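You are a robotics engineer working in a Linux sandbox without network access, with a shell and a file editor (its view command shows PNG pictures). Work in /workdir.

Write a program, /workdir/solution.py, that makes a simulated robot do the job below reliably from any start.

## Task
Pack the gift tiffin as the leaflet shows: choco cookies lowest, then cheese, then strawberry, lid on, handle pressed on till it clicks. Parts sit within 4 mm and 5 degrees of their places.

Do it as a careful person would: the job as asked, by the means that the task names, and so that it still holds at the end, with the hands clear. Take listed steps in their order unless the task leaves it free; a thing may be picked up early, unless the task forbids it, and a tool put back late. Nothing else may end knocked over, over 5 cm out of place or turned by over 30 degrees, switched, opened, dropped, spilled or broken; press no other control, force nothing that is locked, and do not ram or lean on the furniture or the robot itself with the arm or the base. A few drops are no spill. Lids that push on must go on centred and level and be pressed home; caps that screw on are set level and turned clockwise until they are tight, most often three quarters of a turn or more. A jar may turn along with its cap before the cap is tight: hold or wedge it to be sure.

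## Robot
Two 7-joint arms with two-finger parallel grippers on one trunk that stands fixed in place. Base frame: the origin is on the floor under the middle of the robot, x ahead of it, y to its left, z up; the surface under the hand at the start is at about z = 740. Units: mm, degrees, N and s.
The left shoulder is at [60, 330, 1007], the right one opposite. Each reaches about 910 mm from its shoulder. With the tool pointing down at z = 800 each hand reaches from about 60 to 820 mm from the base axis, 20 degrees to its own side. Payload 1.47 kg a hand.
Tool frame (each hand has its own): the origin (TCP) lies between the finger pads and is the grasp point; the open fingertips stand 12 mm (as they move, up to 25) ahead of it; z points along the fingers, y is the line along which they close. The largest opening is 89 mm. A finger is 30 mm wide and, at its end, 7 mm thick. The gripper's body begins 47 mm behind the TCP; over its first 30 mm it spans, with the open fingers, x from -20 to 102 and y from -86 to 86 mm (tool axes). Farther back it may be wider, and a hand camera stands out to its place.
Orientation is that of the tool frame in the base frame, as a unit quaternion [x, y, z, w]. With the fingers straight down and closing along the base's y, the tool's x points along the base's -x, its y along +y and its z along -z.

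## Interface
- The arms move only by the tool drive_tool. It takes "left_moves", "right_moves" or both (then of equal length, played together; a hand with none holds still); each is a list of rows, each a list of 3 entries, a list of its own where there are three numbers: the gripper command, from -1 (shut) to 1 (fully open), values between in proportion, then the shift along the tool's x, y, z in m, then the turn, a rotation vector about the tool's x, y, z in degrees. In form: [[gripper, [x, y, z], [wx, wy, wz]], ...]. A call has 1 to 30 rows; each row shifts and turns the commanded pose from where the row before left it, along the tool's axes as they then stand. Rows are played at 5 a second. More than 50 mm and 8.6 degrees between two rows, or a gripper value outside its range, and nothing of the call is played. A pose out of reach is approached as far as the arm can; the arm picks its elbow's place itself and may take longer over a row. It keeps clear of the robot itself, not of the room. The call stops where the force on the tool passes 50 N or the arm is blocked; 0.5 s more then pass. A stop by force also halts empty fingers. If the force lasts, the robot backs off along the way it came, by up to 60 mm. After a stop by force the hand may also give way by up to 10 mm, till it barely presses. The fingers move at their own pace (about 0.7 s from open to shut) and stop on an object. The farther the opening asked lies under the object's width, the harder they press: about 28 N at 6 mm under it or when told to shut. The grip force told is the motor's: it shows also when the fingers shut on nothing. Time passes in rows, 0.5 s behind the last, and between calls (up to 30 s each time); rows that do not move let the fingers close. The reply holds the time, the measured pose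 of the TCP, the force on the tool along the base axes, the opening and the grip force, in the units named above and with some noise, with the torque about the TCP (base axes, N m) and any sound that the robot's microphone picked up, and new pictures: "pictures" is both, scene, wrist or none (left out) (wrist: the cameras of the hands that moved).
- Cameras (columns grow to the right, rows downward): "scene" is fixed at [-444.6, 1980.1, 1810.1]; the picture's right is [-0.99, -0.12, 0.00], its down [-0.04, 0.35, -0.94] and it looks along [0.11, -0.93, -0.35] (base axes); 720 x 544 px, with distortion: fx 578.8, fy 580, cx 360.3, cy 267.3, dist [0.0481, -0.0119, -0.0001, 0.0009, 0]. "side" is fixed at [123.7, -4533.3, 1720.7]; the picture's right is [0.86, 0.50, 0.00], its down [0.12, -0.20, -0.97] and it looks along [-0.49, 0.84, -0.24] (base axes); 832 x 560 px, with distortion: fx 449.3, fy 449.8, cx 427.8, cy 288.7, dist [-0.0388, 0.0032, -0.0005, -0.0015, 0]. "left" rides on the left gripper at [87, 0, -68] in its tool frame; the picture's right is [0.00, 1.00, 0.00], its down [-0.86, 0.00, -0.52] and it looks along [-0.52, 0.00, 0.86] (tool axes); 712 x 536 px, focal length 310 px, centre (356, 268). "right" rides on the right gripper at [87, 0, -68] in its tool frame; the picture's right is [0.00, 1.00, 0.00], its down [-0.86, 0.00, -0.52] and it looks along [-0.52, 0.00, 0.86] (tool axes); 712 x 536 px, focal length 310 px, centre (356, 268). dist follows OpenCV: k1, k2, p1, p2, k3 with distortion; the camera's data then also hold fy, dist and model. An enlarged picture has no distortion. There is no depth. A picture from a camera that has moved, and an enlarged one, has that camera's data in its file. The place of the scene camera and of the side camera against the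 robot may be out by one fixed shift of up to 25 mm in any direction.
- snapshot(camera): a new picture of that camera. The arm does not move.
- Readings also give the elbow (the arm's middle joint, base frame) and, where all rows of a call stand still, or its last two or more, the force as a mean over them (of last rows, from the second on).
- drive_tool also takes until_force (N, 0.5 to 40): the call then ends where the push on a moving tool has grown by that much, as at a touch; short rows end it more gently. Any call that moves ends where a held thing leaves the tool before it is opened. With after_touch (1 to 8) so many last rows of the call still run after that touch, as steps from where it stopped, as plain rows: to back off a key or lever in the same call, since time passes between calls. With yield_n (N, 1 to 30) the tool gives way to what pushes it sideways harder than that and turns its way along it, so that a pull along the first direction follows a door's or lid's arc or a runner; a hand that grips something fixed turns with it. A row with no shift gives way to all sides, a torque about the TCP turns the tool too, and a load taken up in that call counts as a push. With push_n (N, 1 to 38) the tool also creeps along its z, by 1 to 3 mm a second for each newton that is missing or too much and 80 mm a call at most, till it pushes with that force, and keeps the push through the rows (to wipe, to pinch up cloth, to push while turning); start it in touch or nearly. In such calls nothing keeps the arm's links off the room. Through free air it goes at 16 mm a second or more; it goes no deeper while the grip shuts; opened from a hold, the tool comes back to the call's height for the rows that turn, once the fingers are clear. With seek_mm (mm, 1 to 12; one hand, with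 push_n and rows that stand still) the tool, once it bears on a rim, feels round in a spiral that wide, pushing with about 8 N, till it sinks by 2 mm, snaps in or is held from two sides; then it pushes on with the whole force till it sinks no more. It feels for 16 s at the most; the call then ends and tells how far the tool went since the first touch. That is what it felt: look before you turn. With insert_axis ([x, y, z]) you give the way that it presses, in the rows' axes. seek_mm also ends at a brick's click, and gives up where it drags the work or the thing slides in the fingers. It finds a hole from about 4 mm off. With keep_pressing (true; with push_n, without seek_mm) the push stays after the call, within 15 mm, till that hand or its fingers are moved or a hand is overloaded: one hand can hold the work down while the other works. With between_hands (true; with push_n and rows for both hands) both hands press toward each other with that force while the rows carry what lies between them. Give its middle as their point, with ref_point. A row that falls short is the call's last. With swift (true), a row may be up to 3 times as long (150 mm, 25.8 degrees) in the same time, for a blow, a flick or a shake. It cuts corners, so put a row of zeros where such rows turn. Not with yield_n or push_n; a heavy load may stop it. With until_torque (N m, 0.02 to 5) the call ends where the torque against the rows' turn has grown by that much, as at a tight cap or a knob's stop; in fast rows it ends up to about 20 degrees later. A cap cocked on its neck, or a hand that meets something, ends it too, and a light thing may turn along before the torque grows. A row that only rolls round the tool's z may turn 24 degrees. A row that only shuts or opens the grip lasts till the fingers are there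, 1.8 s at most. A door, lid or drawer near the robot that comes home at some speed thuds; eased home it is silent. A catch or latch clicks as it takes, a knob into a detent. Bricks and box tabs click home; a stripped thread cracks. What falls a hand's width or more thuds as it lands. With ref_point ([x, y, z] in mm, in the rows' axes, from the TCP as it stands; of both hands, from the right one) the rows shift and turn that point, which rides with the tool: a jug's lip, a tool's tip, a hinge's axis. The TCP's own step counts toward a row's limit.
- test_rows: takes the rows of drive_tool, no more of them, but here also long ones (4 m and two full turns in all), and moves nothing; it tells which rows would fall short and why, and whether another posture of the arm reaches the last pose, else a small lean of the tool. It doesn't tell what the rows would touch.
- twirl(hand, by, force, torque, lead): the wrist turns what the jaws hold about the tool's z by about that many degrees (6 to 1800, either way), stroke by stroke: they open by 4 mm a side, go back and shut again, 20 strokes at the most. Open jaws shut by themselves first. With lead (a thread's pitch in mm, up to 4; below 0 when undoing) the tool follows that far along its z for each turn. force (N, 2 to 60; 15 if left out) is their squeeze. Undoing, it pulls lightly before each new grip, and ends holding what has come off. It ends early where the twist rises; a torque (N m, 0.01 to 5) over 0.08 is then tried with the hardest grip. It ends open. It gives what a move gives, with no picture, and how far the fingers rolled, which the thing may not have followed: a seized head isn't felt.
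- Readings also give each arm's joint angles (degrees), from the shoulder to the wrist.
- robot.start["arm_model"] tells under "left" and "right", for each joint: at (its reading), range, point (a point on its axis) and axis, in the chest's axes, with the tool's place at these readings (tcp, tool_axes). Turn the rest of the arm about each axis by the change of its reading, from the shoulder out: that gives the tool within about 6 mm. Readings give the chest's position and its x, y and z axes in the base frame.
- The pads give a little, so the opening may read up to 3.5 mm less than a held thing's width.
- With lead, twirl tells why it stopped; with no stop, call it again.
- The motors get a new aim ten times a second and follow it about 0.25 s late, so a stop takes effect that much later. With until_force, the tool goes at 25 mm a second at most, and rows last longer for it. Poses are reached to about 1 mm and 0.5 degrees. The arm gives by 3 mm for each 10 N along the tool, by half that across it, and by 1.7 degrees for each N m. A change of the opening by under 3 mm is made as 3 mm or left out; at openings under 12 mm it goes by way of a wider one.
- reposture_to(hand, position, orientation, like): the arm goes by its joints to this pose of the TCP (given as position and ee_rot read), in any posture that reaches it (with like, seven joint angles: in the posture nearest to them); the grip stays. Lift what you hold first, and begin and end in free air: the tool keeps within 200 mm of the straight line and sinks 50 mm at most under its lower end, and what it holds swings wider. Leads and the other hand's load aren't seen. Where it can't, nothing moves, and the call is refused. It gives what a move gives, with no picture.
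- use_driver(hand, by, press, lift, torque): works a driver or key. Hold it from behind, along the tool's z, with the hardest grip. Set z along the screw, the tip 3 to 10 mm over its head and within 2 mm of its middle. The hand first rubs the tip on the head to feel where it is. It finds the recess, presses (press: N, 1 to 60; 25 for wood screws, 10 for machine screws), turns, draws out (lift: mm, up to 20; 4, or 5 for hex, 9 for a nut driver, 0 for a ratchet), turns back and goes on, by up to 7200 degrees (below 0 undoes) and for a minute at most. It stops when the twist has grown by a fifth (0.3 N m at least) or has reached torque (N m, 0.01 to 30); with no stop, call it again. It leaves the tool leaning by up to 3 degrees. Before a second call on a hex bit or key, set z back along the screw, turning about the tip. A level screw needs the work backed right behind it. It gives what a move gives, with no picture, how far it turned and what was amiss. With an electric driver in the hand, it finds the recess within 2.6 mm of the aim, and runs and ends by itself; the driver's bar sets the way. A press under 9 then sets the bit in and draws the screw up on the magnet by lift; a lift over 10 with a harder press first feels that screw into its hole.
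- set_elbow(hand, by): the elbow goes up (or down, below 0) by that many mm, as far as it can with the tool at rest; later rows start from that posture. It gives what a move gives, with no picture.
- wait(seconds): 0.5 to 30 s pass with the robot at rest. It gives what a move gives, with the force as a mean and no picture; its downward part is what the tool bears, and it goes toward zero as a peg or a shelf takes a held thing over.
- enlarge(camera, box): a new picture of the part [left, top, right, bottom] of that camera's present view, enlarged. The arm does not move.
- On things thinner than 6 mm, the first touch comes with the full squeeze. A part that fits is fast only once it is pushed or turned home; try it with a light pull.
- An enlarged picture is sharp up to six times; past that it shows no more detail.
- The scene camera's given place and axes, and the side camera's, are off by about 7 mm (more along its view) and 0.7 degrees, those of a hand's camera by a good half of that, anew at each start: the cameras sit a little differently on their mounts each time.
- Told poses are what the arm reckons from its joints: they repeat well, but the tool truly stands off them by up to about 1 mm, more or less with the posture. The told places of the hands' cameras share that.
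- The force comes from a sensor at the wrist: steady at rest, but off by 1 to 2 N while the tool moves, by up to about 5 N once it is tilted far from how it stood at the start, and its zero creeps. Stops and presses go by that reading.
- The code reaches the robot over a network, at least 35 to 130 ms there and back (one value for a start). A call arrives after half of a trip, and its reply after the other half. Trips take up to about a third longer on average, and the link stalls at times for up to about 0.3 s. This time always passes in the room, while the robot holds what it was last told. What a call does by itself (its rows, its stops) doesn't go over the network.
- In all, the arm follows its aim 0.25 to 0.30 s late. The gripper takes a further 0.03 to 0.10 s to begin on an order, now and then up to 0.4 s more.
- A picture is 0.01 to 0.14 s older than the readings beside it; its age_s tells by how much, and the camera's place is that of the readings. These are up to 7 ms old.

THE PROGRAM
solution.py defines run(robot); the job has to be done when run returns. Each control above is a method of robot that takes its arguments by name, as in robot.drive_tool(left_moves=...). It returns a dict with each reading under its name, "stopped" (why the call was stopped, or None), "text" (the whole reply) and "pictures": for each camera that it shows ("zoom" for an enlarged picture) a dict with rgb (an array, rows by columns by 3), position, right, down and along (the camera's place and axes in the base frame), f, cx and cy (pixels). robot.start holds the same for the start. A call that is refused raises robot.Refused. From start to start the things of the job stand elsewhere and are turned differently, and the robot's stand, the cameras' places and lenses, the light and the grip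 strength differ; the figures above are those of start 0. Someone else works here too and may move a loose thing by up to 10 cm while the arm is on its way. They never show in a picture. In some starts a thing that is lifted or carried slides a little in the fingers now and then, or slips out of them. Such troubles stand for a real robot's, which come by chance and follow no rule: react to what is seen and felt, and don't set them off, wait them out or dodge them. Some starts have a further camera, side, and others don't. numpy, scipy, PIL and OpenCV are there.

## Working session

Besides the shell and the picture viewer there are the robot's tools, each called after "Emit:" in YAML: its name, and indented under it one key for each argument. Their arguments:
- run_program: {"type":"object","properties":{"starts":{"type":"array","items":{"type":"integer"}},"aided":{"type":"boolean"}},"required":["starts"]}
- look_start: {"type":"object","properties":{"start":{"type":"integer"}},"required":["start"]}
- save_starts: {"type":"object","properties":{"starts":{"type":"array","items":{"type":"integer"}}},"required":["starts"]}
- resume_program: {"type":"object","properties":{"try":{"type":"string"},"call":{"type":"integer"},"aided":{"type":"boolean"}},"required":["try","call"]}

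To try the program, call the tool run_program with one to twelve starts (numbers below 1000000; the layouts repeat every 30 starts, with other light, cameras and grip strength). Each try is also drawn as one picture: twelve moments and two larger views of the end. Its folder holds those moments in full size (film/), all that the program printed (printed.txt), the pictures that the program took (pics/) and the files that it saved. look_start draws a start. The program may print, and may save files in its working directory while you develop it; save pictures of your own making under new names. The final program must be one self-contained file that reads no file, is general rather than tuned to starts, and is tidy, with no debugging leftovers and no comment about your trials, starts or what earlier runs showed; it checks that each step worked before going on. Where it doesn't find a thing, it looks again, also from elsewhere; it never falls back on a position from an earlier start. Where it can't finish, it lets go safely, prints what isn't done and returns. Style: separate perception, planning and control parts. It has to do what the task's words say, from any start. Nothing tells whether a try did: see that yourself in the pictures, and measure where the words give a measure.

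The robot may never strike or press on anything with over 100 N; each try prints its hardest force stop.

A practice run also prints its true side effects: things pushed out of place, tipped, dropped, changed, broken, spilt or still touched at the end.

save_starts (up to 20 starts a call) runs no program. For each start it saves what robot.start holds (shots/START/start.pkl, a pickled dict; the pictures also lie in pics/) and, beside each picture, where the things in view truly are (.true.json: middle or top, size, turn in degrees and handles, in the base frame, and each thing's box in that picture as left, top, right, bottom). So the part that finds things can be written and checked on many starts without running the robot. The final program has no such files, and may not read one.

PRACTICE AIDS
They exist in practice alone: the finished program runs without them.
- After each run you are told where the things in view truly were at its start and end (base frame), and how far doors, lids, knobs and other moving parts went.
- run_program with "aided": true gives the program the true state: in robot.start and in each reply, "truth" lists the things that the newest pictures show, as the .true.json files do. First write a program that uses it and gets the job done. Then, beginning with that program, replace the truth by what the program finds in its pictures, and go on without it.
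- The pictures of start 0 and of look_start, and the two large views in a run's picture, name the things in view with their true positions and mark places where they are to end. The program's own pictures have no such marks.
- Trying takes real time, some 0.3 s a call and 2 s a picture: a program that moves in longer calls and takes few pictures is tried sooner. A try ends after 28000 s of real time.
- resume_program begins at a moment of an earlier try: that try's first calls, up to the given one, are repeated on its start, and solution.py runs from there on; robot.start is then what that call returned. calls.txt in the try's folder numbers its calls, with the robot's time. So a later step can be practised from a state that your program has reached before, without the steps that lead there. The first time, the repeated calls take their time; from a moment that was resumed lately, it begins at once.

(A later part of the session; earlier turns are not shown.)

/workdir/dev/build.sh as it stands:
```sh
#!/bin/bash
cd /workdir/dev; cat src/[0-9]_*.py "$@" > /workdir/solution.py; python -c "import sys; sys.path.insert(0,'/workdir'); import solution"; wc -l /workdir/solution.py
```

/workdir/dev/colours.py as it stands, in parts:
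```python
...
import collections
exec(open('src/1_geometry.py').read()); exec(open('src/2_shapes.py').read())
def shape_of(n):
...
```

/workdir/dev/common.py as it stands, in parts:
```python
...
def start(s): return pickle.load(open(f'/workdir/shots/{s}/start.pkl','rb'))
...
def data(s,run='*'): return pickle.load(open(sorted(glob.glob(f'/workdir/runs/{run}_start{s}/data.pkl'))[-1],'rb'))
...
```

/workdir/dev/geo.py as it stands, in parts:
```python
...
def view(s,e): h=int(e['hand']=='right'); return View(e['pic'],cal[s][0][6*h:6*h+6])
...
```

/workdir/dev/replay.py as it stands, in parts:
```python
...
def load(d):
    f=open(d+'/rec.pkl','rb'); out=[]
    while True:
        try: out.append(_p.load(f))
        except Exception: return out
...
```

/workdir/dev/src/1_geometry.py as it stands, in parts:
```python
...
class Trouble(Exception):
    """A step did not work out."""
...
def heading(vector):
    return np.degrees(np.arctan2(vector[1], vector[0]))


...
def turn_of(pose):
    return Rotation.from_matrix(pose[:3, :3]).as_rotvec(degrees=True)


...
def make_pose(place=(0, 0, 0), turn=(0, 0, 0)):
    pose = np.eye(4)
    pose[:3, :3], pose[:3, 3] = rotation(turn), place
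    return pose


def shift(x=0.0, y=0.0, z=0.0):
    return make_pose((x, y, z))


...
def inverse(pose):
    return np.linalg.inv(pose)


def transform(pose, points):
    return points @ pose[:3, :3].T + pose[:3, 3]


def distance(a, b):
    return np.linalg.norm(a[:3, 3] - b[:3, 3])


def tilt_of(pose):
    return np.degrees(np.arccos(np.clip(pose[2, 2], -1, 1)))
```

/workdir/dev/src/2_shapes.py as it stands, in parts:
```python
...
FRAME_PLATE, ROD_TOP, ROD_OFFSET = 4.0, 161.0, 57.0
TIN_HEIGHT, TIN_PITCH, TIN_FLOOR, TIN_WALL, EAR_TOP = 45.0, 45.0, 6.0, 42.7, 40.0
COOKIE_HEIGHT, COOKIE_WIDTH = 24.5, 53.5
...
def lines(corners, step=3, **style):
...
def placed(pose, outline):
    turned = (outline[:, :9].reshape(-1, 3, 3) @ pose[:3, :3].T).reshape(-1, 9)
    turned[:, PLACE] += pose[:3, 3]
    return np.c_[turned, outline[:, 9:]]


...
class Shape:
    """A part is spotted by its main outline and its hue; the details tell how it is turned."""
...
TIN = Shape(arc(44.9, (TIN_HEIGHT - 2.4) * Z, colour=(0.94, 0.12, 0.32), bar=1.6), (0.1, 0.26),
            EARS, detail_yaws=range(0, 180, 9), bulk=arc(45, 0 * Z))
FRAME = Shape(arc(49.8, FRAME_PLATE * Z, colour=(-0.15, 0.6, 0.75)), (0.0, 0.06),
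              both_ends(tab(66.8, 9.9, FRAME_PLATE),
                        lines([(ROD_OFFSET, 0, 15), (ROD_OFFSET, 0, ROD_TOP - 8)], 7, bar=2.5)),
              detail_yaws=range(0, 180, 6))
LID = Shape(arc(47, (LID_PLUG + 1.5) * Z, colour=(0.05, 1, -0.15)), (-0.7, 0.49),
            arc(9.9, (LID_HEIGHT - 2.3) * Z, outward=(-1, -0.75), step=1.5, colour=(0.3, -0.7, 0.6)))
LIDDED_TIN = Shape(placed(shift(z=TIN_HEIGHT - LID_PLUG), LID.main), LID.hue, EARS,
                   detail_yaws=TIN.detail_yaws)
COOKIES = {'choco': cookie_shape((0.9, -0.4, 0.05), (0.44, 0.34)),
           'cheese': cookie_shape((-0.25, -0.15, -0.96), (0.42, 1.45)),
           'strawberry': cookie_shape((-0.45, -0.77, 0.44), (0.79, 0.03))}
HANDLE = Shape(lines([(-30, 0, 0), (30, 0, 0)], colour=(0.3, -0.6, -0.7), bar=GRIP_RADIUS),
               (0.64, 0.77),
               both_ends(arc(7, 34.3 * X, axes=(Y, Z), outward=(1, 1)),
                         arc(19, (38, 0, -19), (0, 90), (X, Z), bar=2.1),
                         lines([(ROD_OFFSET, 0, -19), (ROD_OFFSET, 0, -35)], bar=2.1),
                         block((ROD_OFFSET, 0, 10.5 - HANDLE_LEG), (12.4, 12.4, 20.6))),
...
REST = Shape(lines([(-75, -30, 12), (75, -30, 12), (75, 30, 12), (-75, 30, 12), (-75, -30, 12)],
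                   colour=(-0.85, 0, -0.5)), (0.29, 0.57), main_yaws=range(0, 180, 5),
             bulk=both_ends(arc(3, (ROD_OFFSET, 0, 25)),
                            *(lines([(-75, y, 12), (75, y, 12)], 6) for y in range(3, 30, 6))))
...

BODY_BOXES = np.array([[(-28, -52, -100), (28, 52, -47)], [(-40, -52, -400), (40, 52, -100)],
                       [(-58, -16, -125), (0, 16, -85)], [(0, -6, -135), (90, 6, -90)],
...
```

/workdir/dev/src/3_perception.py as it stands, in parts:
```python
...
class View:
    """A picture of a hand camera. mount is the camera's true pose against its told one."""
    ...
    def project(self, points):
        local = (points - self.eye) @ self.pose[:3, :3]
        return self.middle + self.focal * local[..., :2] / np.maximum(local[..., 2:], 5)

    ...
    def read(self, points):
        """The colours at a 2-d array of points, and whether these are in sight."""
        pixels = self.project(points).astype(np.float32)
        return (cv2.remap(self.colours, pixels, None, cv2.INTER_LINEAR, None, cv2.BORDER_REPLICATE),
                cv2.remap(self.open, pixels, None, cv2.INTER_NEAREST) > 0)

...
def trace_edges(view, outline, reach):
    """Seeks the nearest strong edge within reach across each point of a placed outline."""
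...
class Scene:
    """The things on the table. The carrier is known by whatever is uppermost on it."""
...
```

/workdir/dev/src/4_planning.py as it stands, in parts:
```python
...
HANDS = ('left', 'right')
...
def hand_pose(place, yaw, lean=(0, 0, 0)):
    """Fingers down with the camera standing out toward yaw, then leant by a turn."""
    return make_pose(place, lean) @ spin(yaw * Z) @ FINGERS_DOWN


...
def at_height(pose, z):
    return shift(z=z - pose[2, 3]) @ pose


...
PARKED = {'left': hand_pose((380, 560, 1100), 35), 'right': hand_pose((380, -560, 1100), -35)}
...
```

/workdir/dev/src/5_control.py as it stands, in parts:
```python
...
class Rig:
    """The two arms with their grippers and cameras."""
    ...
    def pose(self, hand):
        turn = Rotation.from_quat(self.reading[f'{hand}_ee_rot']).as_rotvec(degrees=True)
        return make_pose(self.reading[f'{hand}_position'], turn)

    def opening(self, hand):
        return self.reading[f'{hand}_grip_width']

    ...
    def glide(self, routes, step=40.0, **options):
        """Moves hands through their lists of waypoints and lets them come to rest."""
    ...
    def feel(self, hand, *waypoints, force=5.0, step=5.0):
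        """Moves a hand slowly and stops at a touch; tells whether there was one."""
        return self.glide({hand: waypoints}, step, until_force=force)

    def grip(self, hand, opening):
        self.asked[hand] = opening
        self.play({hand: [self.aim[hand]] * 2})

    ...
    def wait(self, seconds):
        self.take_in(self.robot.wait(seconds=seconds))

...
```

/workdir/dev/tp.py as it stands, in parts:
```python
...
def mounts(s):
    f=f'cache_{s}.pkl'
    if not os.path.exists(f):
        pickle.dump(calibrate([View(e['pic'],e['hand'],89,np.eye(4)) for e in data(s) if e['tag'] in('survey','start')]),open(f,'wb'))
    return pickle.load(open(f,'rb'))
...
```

View /workdir/dev/a.png

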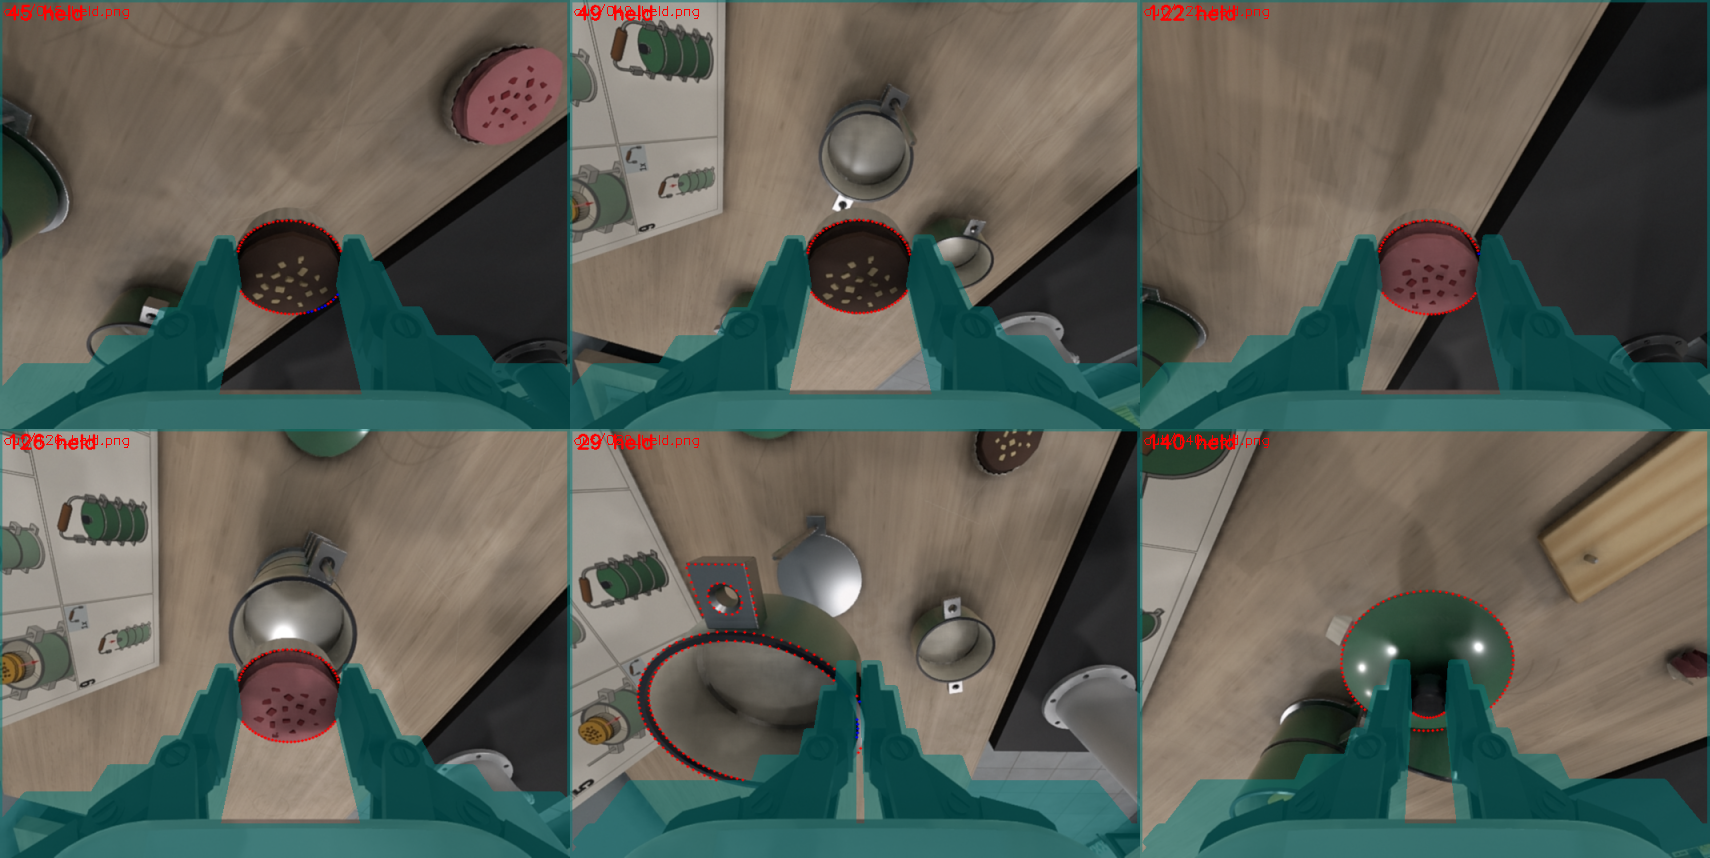

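```bash
cd /workdir/dev; python - <<'EOF'
import pickle,numpy as np
from scipy.spatial.transform import Rotation as R
f=open('../runs/009_start33/rec.pkl','rb'); L=[pickle.load(f) for _ in range(150)]
for a,b in [(87,89),(125,127),(48,50),(145,147)]:
    print(L[b][1]['left_moves'][:2],(R.from_quat(L[a][2]['left_ee_rot']).inv()*R.from_quat(L[b][2]['left_ee_rot'])).as_rotvec(degrees=True).round(2),L[a][2]['left_joint angles'],L[b][2]['left_joint angles'])
print(L[147][2]['text'][:600]); print(L[53][2]['stopped'])
EOF
cat > x1.py <<'EOF'


def run(robot):
    rig = Rig(robot); T = robot.start['truth']; h = 'left'
    log = open('log.txt', 'w')
    rig.glide({k: [at_height(p, 1080), PARKED[k]] for k, p in rig.aim.items()})
    def true(n, near):
        T = robot.snapshot(camera=h)['truth']
        return min([t for t in T if n in t['name']], key=lambda t: np.linalg.norm(np.array(t['centre'][:2]) - near))
    def over(n, k=0):
        c = np.array([t for t in T if n in t['name']][k]['centre'][:2])
        rig.glide({h: [at_height(rig.aim[h], 985), hand_pose((*c, 985), 0)]})
        c = np.array(true(n, c)['centre'][:2]); rig.glide({h: [hand_pose((*c, 985), 0)]})
        return c
    c = over('enamel tin', 2)
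    for depth in (6, 10, 13, 16, 19, 22, 25, 28, 31, 34, 37):
        rig.grip(h, 50); rig.glide({h: [hand_pose((*c, 785 - depth + 21.5), 0)]}); rig.grip(h, 80)
        print('depth', depth, rig.pose(h)[2, 3], rig.opening(h), rig.reading['left_gripper_force'], rig.reading['left_wrist_force'], file=log)
    rig.grip(h, 50)
    rig.feel(h, hand_pose((*c, 750), 0), step=1); print('floor', rig.pose(h)[2, 3], file=log)
    rig.grip(h, 50)
    c = over('cheese')
    for z, yaw in [(z, -20) for z in (3, 6, 9, 12, 14, 16, 18, 20, 22, 24, 26)] + [(16, y) for y in range(-100, 60, 20)]:
        rig.grip(h, 66); rig.glide({h: [hand_pose((*c, 740 + z + 21.5), yaw)]}); rig.grip(h, 49.5 if z < 15 else 48)
        print('cookie', z, yaw, rig.pose(h)[2, 3], rig.opening(h), rig.reading['left_gripper_force'], rig.reading['left_wrist_force'], file=log)
    rig.grip(h, 66); rig.glide({h: [hand_pose((*c, 765), 0)]}); rig.grip(h, 57)
    rig.feel(h, hand_pose((*c, 750), 0), step=1); print('table', rig.pose(h)[2, 3], file=log)
    for drop in (10, 25, 45, 70, 100, 140, 190):
        rig.grip(h, 80); rig.glide({h: [hand_pose((*c, 850), 0), hand_pose((*c, 768), 0)]}); rig.grip(h, 50)
        rig.glide({h: [hand_pose((*c, 768 + drop), 0)]}); rig.grip(h, 70); txt = [l for l in rig.reading['text'].splitlines() if 'heard' in l]
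        rig.glide({h: [hand_pose((*c, 980), 0)]})
        t = true('cheese', c); print('drop', drop, t, txt, file=log); c = np.array(t['centre'][:2])
        if t['centre'][2] < 700 or t['tilt'] > 10: break
    c = over('straw')
    rig.grip(h, 70); rig.glide({h: [hand_pose((*c, 768), 0)]})
    for w in (50, 47, 44, 0):
        rig.grip(h, w); rig.wait(2); print('squeeze', w, rig.opening(h), rig.reading['left_gripper_force'], [l for l in rig.reading['text'].splitlines() if 'heard' in l], file=log)
    rig.grip(h, 70); rig.glide({h: [hand_pose((*c, 900), 0)]})
    log.close()
EOF
./build.sh x1.py
```

```text
[[0.12359550561797761, [9.6e-05, -0.000139, 0.002997], [0.2103, 0.2101, -0.5585]], [0.12359550561797761, [0.0, 0.0, 0.0], [-0.0, -0.0, 0.0]]] [-0.01  0.   -0.51] [21.0, -2.5, 3.7, 122.3, 0.1, 61.7, -29.4] [20.9, -2.2, 3.7, 122.4, 0.1, 61.2, -29.0]
[[0.12359550561797761, [0.000239, -0.000474, 0.003044], [-1.8143, -1.4132, -0.7174]], [0.12359550561797761, [-0.0, -0.0, 0.0], [0.0, 0.0, -0.0]]] [-1.75 -1.58 -0.49] [27.2, -6.8, -2.5, 127.9, 0.1, 54.6, -44.1] [27.2, -4.7, -2.5, 125.5, 0.5, 57.3, -43.8]
[[0.12359550561797761, [0.001059, -0.000322, 0.003003], [-2.6179, 1.5162, 0.9291]], [0.12359550561797761, [-0.0, 0.0, 0.0], [-0.0, -0.0, -0.0]]] [-2.82  1.55  0.75] [19.8, -4.8, 6.0, 125.6, -3.5, 58.1, -37.2] [19.4, -4.0, 4.9, 125.0, 0.0, 58.3, -41.4]
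[[-1.0, [0.0, 0.0, 0.0], [-0.0, -0.0, -0.0]], [-1.0, [0.005806, 0.022078, 0.003692], [0.1193, -7.7959, -1.8014]]] [  2.36 -31.47  -8.27] [21.0, -54.3, -7.4, 157.0, -10.2, 46.0, 7.7] [24.8, -19.7, 0.9, 123.6, 0.3, 76.3, 21.6]
time: 330.7
left_position: [399.2, 165.6, 1046.7]
left_ee_rot: [0.999, -0.035, -0.002, -0.001]
left_wrist_force: [-0.2, 0.0, -0.4]
left_mean force: [-0.22, -0.36, -0.41]
left_moment: [0.0, -0.04, 0.01]
left_grip_width: 20.9
left_gripper_force: 28.0
left_joint angles: [24.8, -19.7, 0.9, 123.6, 0.3, 76.3, 21.6]
left_elbow: [14.8, 350.1, 1301.1]
right_position: [379.8, -560.2, 1099.3]
right_ee_rot: [0.954, -0.3, -0.001, -0.001]
right_wrist_force: [-0.2, 0.4, 0.1]
right_mean force: [-0.21, 0.43, 0.04]
right_moment: [-0.05, -0.01, 0.01]
right_grip_width: 88.7
right_gripper_force: 0.0
right_joint an
stopped in row 15 (left hand): the force on the tool changed by as much as was asked; the commanded pose now lies on the row's line, as far along as the tool got
1251 /workdir/solution.py
```

Emit:
run_program:
  starts: [33]
  aided: true

```text
start 33: the program crashed; ended at 254 s after 164 calls; force stops 0; side effects: tiffin strawberry broken; bit~0/1 is still touched; picture: runs/010_start33/film.png
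truly, at the start (base frame, mm): tiffin carrier frame middle [463.0, 148.0, 820.0], turned -90.0 degrees; enamel tin middle [301.0, 222.0, 762.0], turned 104.0 degrees; choco cookie stack middle [290.0, 17.0, 754.0], turned -56.0 degrees; enamel tin middle [327.0, 412.0, 762.0], turned -4.0 degrees; cheese cookie stack middle [362.0, -146.0, 754.0], turned -114.0 degrees; enamel tin middle [512.0, 503.0, 762.0], turned 46.0 degrees; strawberry cookie stack middle [236.0, -117.0, 754.0], turned -38.0 degrees; enamel lid middle [503.0, -29.0, 756.0], turned 40.0 degrees; carrying handle middle [575.0, -215.0, 748.0], turned -112.0 degrees; handle rest middle [470.0, -200.0, 752.0], turned -90.0 degrees; tiffin leaflet middle [726.0, 121.0, 873.0], turned -82.0 degrees
truly, at the end (base frame, mm): tiffin carrier frame middle [463.0, 148.0, 820.0], turned -90.0 degrees; enamel tin middle [301.0, 222.0, 762.0], turned 104.0 degrees; choco cookie stack middle [290.0, 17.0, 754.0], turned -56.0 degrees; enamel tin middle [327.0, 412.0, 762.0], turned -4.0 degrees; cheese cookie stack middle [363.0, -131.0, 754.0], turned -127.0 degrees; enamel tin middle [513.0, 505.0, 762.0], turned 45.0 degrees; strawberry cookie stack middle [-8801.0, 3497.0, -59986.0], turned -38.0 degrees; enamel lid middle [503.0, -29.0, 756.0], turned 40.0 degrees; carrying handle middle [575.0, -215.0, 748.0], turned -112.0 degrees; handle rest middle [470.0, -200.0, 752.0], turned -90.0 degrees
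Traceback (most recent call last):
  File "solution.py", line 1249, in run
    rig.grip(h, w); rig.wait(2); print('squeeze', w, rig.opening(h), rig.reading['left_gripper_force'], [l for l in rig.reading['text'].splitlines() if 'heard' in l], file=log)
    ~~~~~~~~^^^^^^
  File "solution.py", line 900, in grip
    self.play({hand: [self.aim[hand]] * 2})
    ~~~~~~~~~^^^^^^^^^^^^^^^^^^^^^^^^^^^^^^
  File "solution.py", line 879, in play
    raise Trouble(stopped or 'an arm fell short of its goal')
<run_path>.Trouble: stopped in row 2 (left hand): the held thing left the tool; the commanded pose is now the measured one
```

```bash
cat /workdir/runs/010_start33/log.txt
```

```text
depth 6 800.0 80.5 0.0 [-0.1, 0.2, -0.7]
depth 10 798.2 80.5 0.3 [-0.5, 0.2, 3.3]
depth 13 798.5 79.9 0.0 [-0.4, 0.1, -0.8]
depth 16 786.5 80.5 0.0 [-0.3, -0.2, 0.8]
depth 19 786.4 74.9 0.1 [-0.1, -0.1, 1.3]
depth 22 784.8 74.9 0.0 [-0.7, 0.0, 1.7]
depth 25 781.6 80.5 0.0 [0.8, -0.1, 1.6]
depth 28 779.1 80.8 0.0 [-0.9, 0.0, 2.4]
depth 31 776.6 80.8 0.0 [0.3, -0.1, 2.5]
depth 34 772.1 56.3 0.0 [0.1, -0.1, 0.2]
depth 37 769.2 56.3 0.0 [0.2, -0.3, 0.1]
floor 769.3
cookie 3 -20 763.8 53.6 10.7 [-0.1, 0.2, -0.3]
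cookie 6 -20 767.6 53.6 10.2 [0.0, -0.1, 0.2]
cookie 9 -20 770.6 53.6 13.5 [0.0, 0.2, 0.2]
cookie 12 -20 773.6 53.6 13.4 [-0.1, 0.2, 0.4]
cookie 14 -20 775.5 53.3 10.5 [-0.1, 0.0, 0.3]
cookie 16 -20 777.5 52.4 13.5 [-0.1, 0.0, 0.3]
cookie 18 -20 779.6 51.7 10.4 [0.2, 0.1, 0.0]
cookie 20 -20 781.1 51.1 10.8 [0.0, 0.1, 0.1]
cookie 22 -20 783.3 50.4 7.3 [-0.2, 0.0, 0.3]
cookie 24 -20 785.7 49.7 4.4 [0.1, 0.1, 0.2]
cookie 26 -20 787.6 48.8 2.0 [-0.3, 0.2, 0.0]
cookie 16 -100 777.5 52.0 13.5 [-0.2, 0.1, 0.1]
cookie 16 -80 777.4 51.7 13.4 [0.1, 0.1, 0.1]
cookie 16 -60 777.8 52.0 13.0 [-0.1, 0.1, 0.1]
cookie 16 -40 777.0 52.4 16.0 [0.0, 0.0, 0.1]
cookie 16 -20 778.1 52.4 13.4 [-0.4, 0.2, 0.0]
cookie 16 0 776.9 52.7 15.8 [-0.3, -0.1, 0.1]
cookie 16 20 777.9 52.4 13.8 [0.1, 0.0, 0.2]
cookie 16 40 777.9 52.4 15.1 [-0.2, 0.3, 0.1]
table 760.9
drop 10 {'name': 'cheese cookie stack', 'centre': [363.0, -147.0, 754.0], 'size': [54.0, 54.0, 28.0], 'yaw': -114.0, 'tilt': 0, 'foot_top_z': [740.0, 768.0]} []
drop 25 {'name': 'cheese cookie stack', 'centre': [362.0, -147.0, 754.0], 'size': [54.0, 54.0, 28.0], 'yaw': -115.0, 'tilt': 0, 'foot_top_z': [740.0, 768.0]} []
drop 45 {'name': 'cheese cookie stack', 'centre': [362.0, -136.0, 754.0], 'size': [54.0, 54.0, 28.0], 'yaw': -116.0, 'tilt': 0, 'foot_top_z': [740.0, 768.0]} []
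drop 70 {'name': 'cheese cookie stack', 'centre': [361.0, -136.0, 754.0], 'size': [54.0, 54.0, 28.0], 'yaw': -118.0, 'tilt': 0, 'foot_top_z': [740.0, 768.0]} []
drop 100 {'name': 'cheese cookie stack', 'centre': [361.0, -136.0, 754.0], 'size': [54.0, 54.0, 28.0], 'yaw': -120.0, 'tilt': 0, 'foot_top_z': [740.0, 768.0]} ['heard: thud']
drop 140 {'name': 'cheese cookie stack', 'centre': [361.0, -139.0, 754.0], 'size': [54.0, 54.0, 28.0], 'yaw': -124.0, 'tilt': 0, 'foot_top_z': [740.0, 768.0]} ['heard: thud']
drop 190 {'name': 'cheese cookie stack', 'centre': [363.0, -131.0, 754.0], 'size': [54.0, 54.0, 28.0], 'yaw': -127.0, 'tilt': 0, 'foot_top_z': [740.0, 768.0]} ['heard: thud']
squeeze 50 53.3 8.3 []
squeeze 47 53.3 21.0 []
```

```bash
cd /workdir/dev; cat > rec.py <<'EOF'


# ---- practice recorder (development builds only) ----
import pickle as _pickle, time as _time, traceback as _tb, sys as _sys
np.set_printoptions(suppress=True, precision=1, linewidth=200)
_log = open('log.txt', 'w', buffering=1)
def _p(*a): print(*a, file=_log)
class _Rec:
    n = 0; truth = None; rig = None
    def __init__(s, r):
        s.r, s.start, s.Refused = r, r.start, r.Refused
        s.f = open('rec.pkl', 'wb'); _pickle.dump(('start', {}, r.start), s.f)
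    def __getattr__(s, name):
        def call(**k):
            _Rec.n += 1
            try: rep = getattr(s.r, name)(**k)
            except s.Refused as e:
                _pickle.dump((name, k, 'REFUSED ' + str(e)), s.f); _p('!', _Rec.n, name, 'REFUSED', e); raise
            _pickle.dump((name, k, rep), s.f); s.f.flush()
            if rep.get('truth'): _Rec.truth = rep['truth']
            if 'left_position' in rep:
                heard = [l for l in rep['text'].splitlines() if l.startswith('heard')]
                st = rep['stopped'] or ''; st = 'TOUCH' if 'as was asked' in st else st[:120]
                for h in HANDS:
                    if h + '_moves' in k or k.get('hand') == h or (name == 'wait' and h == 'left'):
                        e = inverse(_Rec.rig.aim[h]) @ make_pose(rep[h + '_position'], Rotation.from_quat(rep[h + '_ee_rot']).as_rotvec(degrees=True))
                        _p('!' if heard or st not in ('', 'TOUCH') else '+' if st or name != 'drive_tool' else '.', '%d t%.0f %s %s n%d' % (_Rec.n, rep['time'], name[:5], h[0], len(k.get(h + '_moves', []))), np.array(rep[h + '_position']), 'e', rep[h + '_position'] - _Rec.rig.aim[h][:3, 3], '%.1f' % np.linalg.norm(turn_of(e)), 'F', np.array(rep[h + '_wrist_force']), 'w', rep[h + '_grip_width'], rep[h + '_gripper_force'], st, *heard, '| q', np.round(rep[h + '_joint angles']).astype(int), 'el', round(rep[h + '_elbow'][2]))
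            return rep
        return call
_ri = Rig.__init__
def _init(self, r): _ri(self, r); _Rec.rig = self
Rig.__init__ = _init
_N = {FRAME: 'frame', TIN: 'enamel tin', LIDDED_TIN: 'enamel tin', LID: 'lid', HANDLE: 'carrying', REST: 'rest', **{v: k for k, v in COOKIES.items()}}
def _terr(S, pose):
    ts = [t for t in _Rec.truth or [] if _N.get(S, '?') in t['name']]
    if not ts: return ''
    c = transform(pose, np.array([0, 0, {HANDLE: -24.5, FRAME: 80.5, TIN: 22.5, LIDDED_TIN: 22.5, LID: 16.5}.get(S, 14)]))
    t = min(ts, key=lambda t: np.linalg.norm(c - t['centre']))
    dy = (heading(pose[:3, 0]) - t['yaw'] + 90) % 180 - 90 if S in (TIN, LIDDED_TIN, FRAME, HANDLE, REST) else 0
    return 'ERR %s yaw %.1f tilt %.1f/%d' % (c - t['centre'], dy, tilt_of(pose), t['tilt'])
def _draw(view, shape, pose, name):
    im = view.rgb.copy()
    p, a, o, t, seen, g = trace_edges(view, placed(pose, shape.outline), 1.2)
    for u, tt, ss in zip(view.project(p), t, seen):
        if ss: cv2.circle(im, tuple((u * 16).astype(int)), 18, (255, 0, 0) if tt > 0.5 else (0, 0, 255), -1, cv2.LINE_AA, 4)
    cv2.imwrite(f'o{_Rec.n:03d}_{name}.jpg', im[..., ::-1])
_fs = lambda f: '%.2f %.2f vis %.2f hue %.2f' % (f.main, f.details, f.in_sight, f.hue_error)
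_fit = fit_shape
def fit_shape(shape, views, guess, *a, **k):
    f = _fit(shape, views, guess, *a, **k); who = _sys._getframe(1).f_code.co_name
    if who not in ('best_fit', '<genexpr>', 'find_shape', 'refresh', 'find_toppled'):
        _p('+', _Rec.n, 'fit', who, _N.get(shape), _fs(f), 'moved', (f.pose - guess)[:3, 3], _terr(shape, f.pose)); _draw(views[0], shape, f.pose, who)
    return f
_bf = best_fit
def best_fit(shape, views, guesses, *a, **k):
    f = _bf(shape, views, guesses, *a, **k); who = _sys._getframe(1).f_code.co_name
    if who not in ('measure_held', 'find_shape', 'find_toppled'):
        _p('+', _Rec.n, 'best', who, _N.get(shape), _fs(f), 'moved', (f.pose - guesses[0])[:3, 3], 'tilt %.1f' % tilt_of(f.pose), _terr(shape, f.pose)); _draw(views[0], shape, f.pose, who)
    return f
_mh = measure_held
def measure_held(shape, view, expected, *a, **k):
    f = _mh(shape, view, expected, *a, **k); dl = shift(z=-14) @ f.pose @ inverse(expected) @ shift(z=14)
    _p('!' if np.abs(dl[:3, 3]).max() > 2.5 or np.abs(turn_of(dl)).max() > 3.5 or f.score < 1.2 else '+', _Rec.n, 'held', _N[shape], _fs(f), 'slid', dl[:3, 3], turn_of(dl), _terr(shape, view.tool @ f.pose))
    _draw(view, shape, view.tool @ f.pose, 'held')
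    return f
_loc = Scene.locate
def _locate(self, thing, views, *a, **k):
    b = thing.pose; r = _loc(self, thing, views, *a, **k)
    _p('!' if b is not None or not r else '.', _Rec.n, 'locate', thing.name, r, _sys._getframe(1).f_code.co_name, *([thing.place, 'moved %.0f' % distance(b, thing.pose) if b is not None else '', _terr(thing.shape, thing.pose)] if r else []))
    if b is not None: _draw(views[0], thing.shape, thing.pose, 'locate')
    return r
Scene.locate = _locate
def _wrap(n):
    f = getattr(Packer, n)
    def g(self, *a, **k):
        _p('>' if n in ('pick', 'seat', 'hand_over') else '!', _Rec.n, n, *[x.name if isinstance(x, Thing) else x for x in a if isinstance(x, (str, Thing, bool))])
        return f(self, *a, **k)
    setattr(Packer, n, g)
for _n in ('pick', 'hunt', 'lay_down', 'hand_over', 'seat', 'recover', 'nudge', 'set_upright'):
    if hasattr(Packer, _n): _wrap(_n)
def _ti(self, *a): _p('!', _Rec.n, 'TROUBLE', *a); Exception.__init__(self, *a)
Trouble.__init__ = _ti
_run = run
def run(robot):
    t = _time.process_time()
    try: _run(_Rec(robot))
    except Exception: _p('!', _tb.format_exc()); print(_tb.format_exc()[-200:])
    _pickle.dump(_Rec.rig.mounts, open('mounts.pkl', 'wb'))
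    print('cpu', round(_time.process_time() - t))
EOF
cat > lg.sh <<'EOF'
#!/bin/bash
# lg.sh RUN START [classes] [from] [to]
for d in /workdir/runs/$(printf %03d $1)_start$2; do echo "== $(basename $d)"; awk -v c="${3:-!}" -v a=${4:-0} -v b=${5:-99999} 'index(c,$1)&&length($1)==1&&$2+0>=a&&$2+0<=b' $d/log.txt | sed 's/| q.*//; s/  */ /g; s/\[ /[/g; s/ \]/]/g' | cut -c1-200; done
EOF
chmod +x lg.sh
python - <<'EOF'
s=open('src/2_shapes.py').read()
s=s.replace("45.0, 45.0, 6.0, 42.7, 40.0","45.0, 42.0, 7.5, 42.7, 40.0")
s=s.replace('''BODY_BOXES =''','''PAD_EDGES = Shape(np.vstack([lines(line, 1) for y in (-44.35, 44.35) for line in (
    [(-10, y, 10.7), (10, y, 10.7)], [(-14.1, y, 6), (-14.1, y, -22)])]), (0, 0))
BODY_BOXES =''')
open('src/2_shapes.py','w').write(s)
EOF
cat > tpad.py <<'EOF'
from tp import *
A=[]
for s in range(30,42):
    D=data(s); M,_=mounts(s)
    for h in M:
        V=[View(e['pic'],h,89,M[h]) for e in D if e['tag']=='survey' and e['hand']==h]
        r=[]
        for v in V:
            v.open[:]=1
            f=fit_shape(PAD_EDGES,[v],v.tool,np.array([.5,.5,.5,.05,.05,.05]),v.tool,2); r.append(np.r_[(inverse(v.tool)@f.pose)[:3,3],f.main])
        print(s,h,np.median(r,0),np.std(r,0)); A.append(np.median(r,0))
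print(np.mean(A,0),np.std(A,0))
EOF
python tpad.py
```

```text
30 left [ 0.13 -0.87  0.45  0.99] [0.06 0.05 0.08 0.01]
30 right [0.01 0.34 0.3  0.99] [0.04 0.04 0.07 0.01]
31 left [-0.35 -0.49 -0.41  0.98] [0.1  0.05 0.07 0.01]
31 right [-0.87  0.26  1.04  0.95] [0.04 0.03 0.05 0.02]
32 left [ 0.51 -0.26 -1.12  0.95] [0.12 0.06 0.07 0.02]
32 right [ 0.19  0.11 -0.66  0.99] [0.04 0.05 0.06 0.01]
33 left [ 0.34 -0.04 -0.62  0.97] [0.11 0.07 0.06 0.02]
33 right [-0.53  0.17 -0.08  0.99] [0.05 0.06 0.13 0.02]
34 left [ 0.16 -0.04 -0.42  0.97] [0.07 0.07 0.08 0.02]
34 right [-0.26  0.3   0.18  0.99] [0.03 0.04 0.11 0.01]
35 left [ 0.15 -0.17 -0.57  0.99] [0.05 0.09 0.24 0.02]
35 right [-0.26  0.28  0.35  0.99] [0.02 0.02 0.03 0.01]
36 left [ 0.05 -0.04 -0.4   0.98] [0.07 0.09 0.18 0.02]
36 right [0.05 0.18 0.28 0.98] [0.06 0.05 0.13 0.01]
37 left [-0.18 -0.02 -0.28  0.97] [0.05 0.08 0.11 0.01]
37 right [-0.04  0.25  0.34  0.99] [0.04 0.06 0.07 0.05]
38 left [ 0.09 -0.41 -0.69  0.96] [0.11 0.14 0.32 0.01]
38 right [-0.28  0.5   0.33  0.98] [0.03 0.05 0.08 0.02]
39 left [0.17 0.18 0.07 0.97] [0.07 0.07 0.08 0.02]
39 right [-0.33  0.56  0.17  0.99] [0.02 0.04 0.06 0.  ]
40 left [ 0.12 -0.94  0.15  0.98] [0.07 0.04 0.04 0.01]
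40 right [0.03 0.27 0.08 0.97] [0.03 0.07 0.07 0.01]
41 left [ 0.08  0.08 -0.92  0.95] [0.09 0.05 0.06 0.01]
41 right [-0.05  0.01  0.21  0.97] [0.04 0.06 0.1  0.02]
[-0.05  0.01 -0.09  0.98] [0.29 0.37 0.5  0.01]
```

```bash
cd /workdir/dev; ls; cat build.sh lg.sh; cat rec.py; wc -l src/*
```

```text
a.png
b.png
base.py
build.sh
c.png
cache_30.pkl
cache_31.pkl
cache_32.pkl
cache_33.pkl
cache_34.pkl
cache_35.pkl
cache_36.pkl
cache_37.pkl
cache_38.pkl
cache_39.pkl
cache_40.pkl
cache_41.pkl
cal1.pkl
cal1.py
cal2.py
colours.py
common.py
dims.py
e1.py
e2.py
e3.py
e4.py
e5.py
geo.py
handles.png
kin.py
lay.py
lg.sh
mont.py
o1
o2
out
rec.py
replay.py
src
t1.py
tile.py
tl.py
tp.py
tpad.py
tz.py
x1.py
#!/bin/bash
cd /workdir/dev; cat src/[0-9]_*.py "$@" > /workdir/solution.py; python -c "import sys; sys.path.insert(0,'/workdir'); import solution"; wc -l /workdir/solution.py
#!/bin/bash
# lg.sh RUN START [classes] [from] [to]
for d in /workdir/runs/$(printf %03d $1)_start$2; do echo "== $(basename $d)"; awk -v c="${3:-!}" -v a=${4:-0} -v b=${5:-99999} 'index(c,$1)&&length($1)==1&&$2+0>=a&&$2+0<=b' $d/log.txt | sed 's/| q.*//; s/  */ /g; s/\[ /[/g; s/ \]/]/g' | cut -c1-200; done


# ---- practice recorder (development builds only) ----
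import pickle as _pickle, time as _time, traceback as _tb, sys as _sys
np.set_printoptions(suppress=True, precision=1, linewidth=200)
_log = open('log.txt', 'w', buffering=1)
def _p(*a): print(*a, file=_log)
class _Rec:
    n = 0; truth = None; rig = None
    def __init__(s, r):
        s.r, s.start, s.Refused = r, r.start, r.Refused
        s.f = open('rec.pkl', 'wb'); _pickle.dump(('start', {}, r.start), s.f)
    def __getattr__(s, name):
        def call(**k):
            _Rec.n += 1
            try: rep = getattr(s.r, name)(**k)
            except s.Refused as e:
                _pickle.dump((name, k, 'REFUSED ' + str(e)), s.f); _p('!', _Rec.n, name, 'REFUSED', e); raise
            _pickle.dump((name, k, rep), s.f); s.f.flush()
            if rep.get('truth'): _Rec.truth = rep['truth']
            if 'left_position' in rep:
                heard = [l for l in rep['text'].splitlines() if l.startswith('heard')]
                st = rep['stopped'] or ''; st = 'TOUCH' if 'as was asked' in st else st[:120]
                for h in HANDS:
                    if h + '_moves' in k or k.get('hand') == h or (name == 'wait' and h == 'left'):
                        e = inverse(_Rec.rig.aim[h]) @ make_pose(rep[h + '_position'], Rotation.from_quat(rep[h + '_ee_rot']).as_rotvec(degrees=True))
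                        _p('!' if heard or st not in ('', 'TOUCH') else '+' if st or name != 'drive_tool' else '.', '%d t%.0f %s %s n%d' % (_Rec.n, rep['time'], name[:5], h[0], len(k.get(h + '_moves', []))), np.array(rep[h + '_position']), 'e', rep[h + '_position'] - _Rec.rig.aim[h][:3, 3], '%.1f' % np.linalg.norm(turn_of(e)), 'F', np.array(rep[h + '_wrist_force']), 'w', rep[h + '_grip_width'], rep[h + '_gripper_force'], st, *heard, '| q', np.round(rep[h + '_joint angles']).astype(int), 'el', round(rep[h + '_elbow'][2]))
            return rep
        return call
_ri = Rig.__init__
def _init(self, r): _ri(self, r); _Rec.rig = self
Rig.__init__ = _init
_N = {FRAME: 'frame', TIN: 'enamel tin', LIDDED_TIN: 'enamel tin', LID: 'lid', HANDLE: 'carrying', REST: 'rest', **{v: k for k, v in COOKIES.items()}}
def _terr(S, pose):
    ts = [t for t in _Rec.truth or [] if _N.get(S, '?') in t['name']]
    if not ts: return ''
    c = transform(pose, np.array([0, 0, {HANDLE: -24.5, FRAME: 80.5, TIN: 22.5, LIDDED_TIN: 22.5, LID: 16.5}.get(S, 14)]))
    t = min(ts, key=lambda t: np.linalg.norm(c - t['centre']))
    dy = (heading(pose[:3, 0]) - t['yaw'] + 90) % 180 - 90 if S in (TIN, LIDDED_TIN, FRAME, HANDLE, REST) else 0
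    return 'ERR %s yaw %.1f tilt %.1f/%d' % (c - t['centre'], dy, tilt_of(pose), t['tilt'])
def _draw(view, shape, pose, name):
    im = view.rgb.copy()
    p, a, o, t, seen, g = trace_edges(view, placed(pose, shape.outline), 1.2)
    for u, tt, ss in zip(view.project(p), t, seen):
        if ss: cv2.circle(im, tuple((u * 16).astype(int)), 18, (255, 0, 0) if tt > 0.5 else (0, 0, 255), -1, cv2.LINE_AA, 4)
    cv2.imwrite(f'o{_Rec.n:03d}_{name}.jpg', im[..., ::-1])
_fs = lambda f: '%.2f %.2f vis %.2f hue %.2f' % (f.main, f.details, f.in_sight, f.hue_error)
_fit = fit_shape
def fit_shape(shape, views, guess, *a, **k):
    f = _fit(shape, views, guess, *a, **k); who = _sys._getframe(1).f_code.co_name
    if who not in ('best_fit', '<genexpr>', 'find_shape', 'refresh', 'find_toppled'):
        _p('+', _Rec.n, 'fit', who, _N.get(shape), _fs(f), 'moved', (f.pose - guess)[:3, 3], _terr(shape, f.pose)); _draw(views[0], shape, f.pose, who)
    return f
_bf = best_fit
def best_fit(shape, views, guesses, *a, **k):
    f = _bf(shape, views, guesses, *a, **k); who = _sys._getframe(1).f_code.co_name
    if who not in ('measure_held', 'find_shape', 'find_toppled'):
        _p('+', _Rec.n, 'best', who, _N.get(shape), _fs(f), 'moved', (f.pose - guesses[0])[:3, 3], 'tilt %.1f' % tilt_of(f.pose), _terr(shape, f.pose)); _draw(views[0], shape, f.pose, who)
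    return f
_mh = measure_held
def measure_held(shape, view, expected, *a, **k):
    f = _mh(shape, view, expected, *a, **k); dl = shift(z=-14) @ f.pose @ inverse(expected) @ shift(z=14)
    _p('!' if np.abs(dl[:3, 3]).max() > 2.5 or np.abs(turn_of(dl)).max() > 3.5 or f.score < 1.2 else '+', _Rec.n, 'held', _N[shape], _fs(f), 'slid', dl[:3, 3], turn_of(dl), _terr(shape, view.tool @ f.pose))
    _draw(view, shape, view.tool @ f.pose, 'held')
    return f
_loc = Scene.locate
def _locate(self, thing, views, *a, **k):
    b = thing.pose; r = _loc(self, thing, views, *a, **k)
    _p('!' if b is not None or not r else '.', _Rec.n, 'locate', thing.name, r, _sys._getframe(1).f_code.co_name, *([thing.place, 'moved %.0f' % distance(b, thing.pose) if b is not None else '', _terr(thing.shape, thing.pose)] if r else []))
    if b is not None: _draw(views[0], thing.shape, thing.pose, 'locate')
    return r
Scene.locate = _locate
def _wrap(n):
    f = getattr(Packer, n)
    def g(self, *a, **k):
        _p('>' if n in ('pick', 'seat', 'hand_over') else '!', _Rec.n, n, *[x.name if isinstance(x, Thing) else x for x in a if isinstance(x, (str, Thing, bool))])
        return f(self, *a, **k)
    setattr(Packer, n, g)
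for _n in ('pick', 'hunt', 'lay_down', 'hand_over', 'seat', 'recover', 'nudge', 'set_upright'):
    if hasattr(Packer, _n): _wrap(_n)
def _ti(self, *a): _p('!', _Rec.n, 'TROUBLE', *a); Exception.__init__(self, *a)
Trouble.__init__ = _ti
_run = run
def run(robot):
    t = _time.process_time()
    try: _run(_Rec(robot))
    except Exception: _p('!', _tb.format_exc()); print(_tb.format_exc()[-200:])
    _pickle.dump(_Rec.rig.mounts, open('mounts.pkl', 'wb'))
    print('cpu', round(_time.process_time() - t))
   82 src/1_geometry.py
  145 src/2_shapes.py
  370 src/3_perception.py
  231 src/4_planning.py
  111 src/5_control.py
  275 src/6_job.py
 1214 total
```

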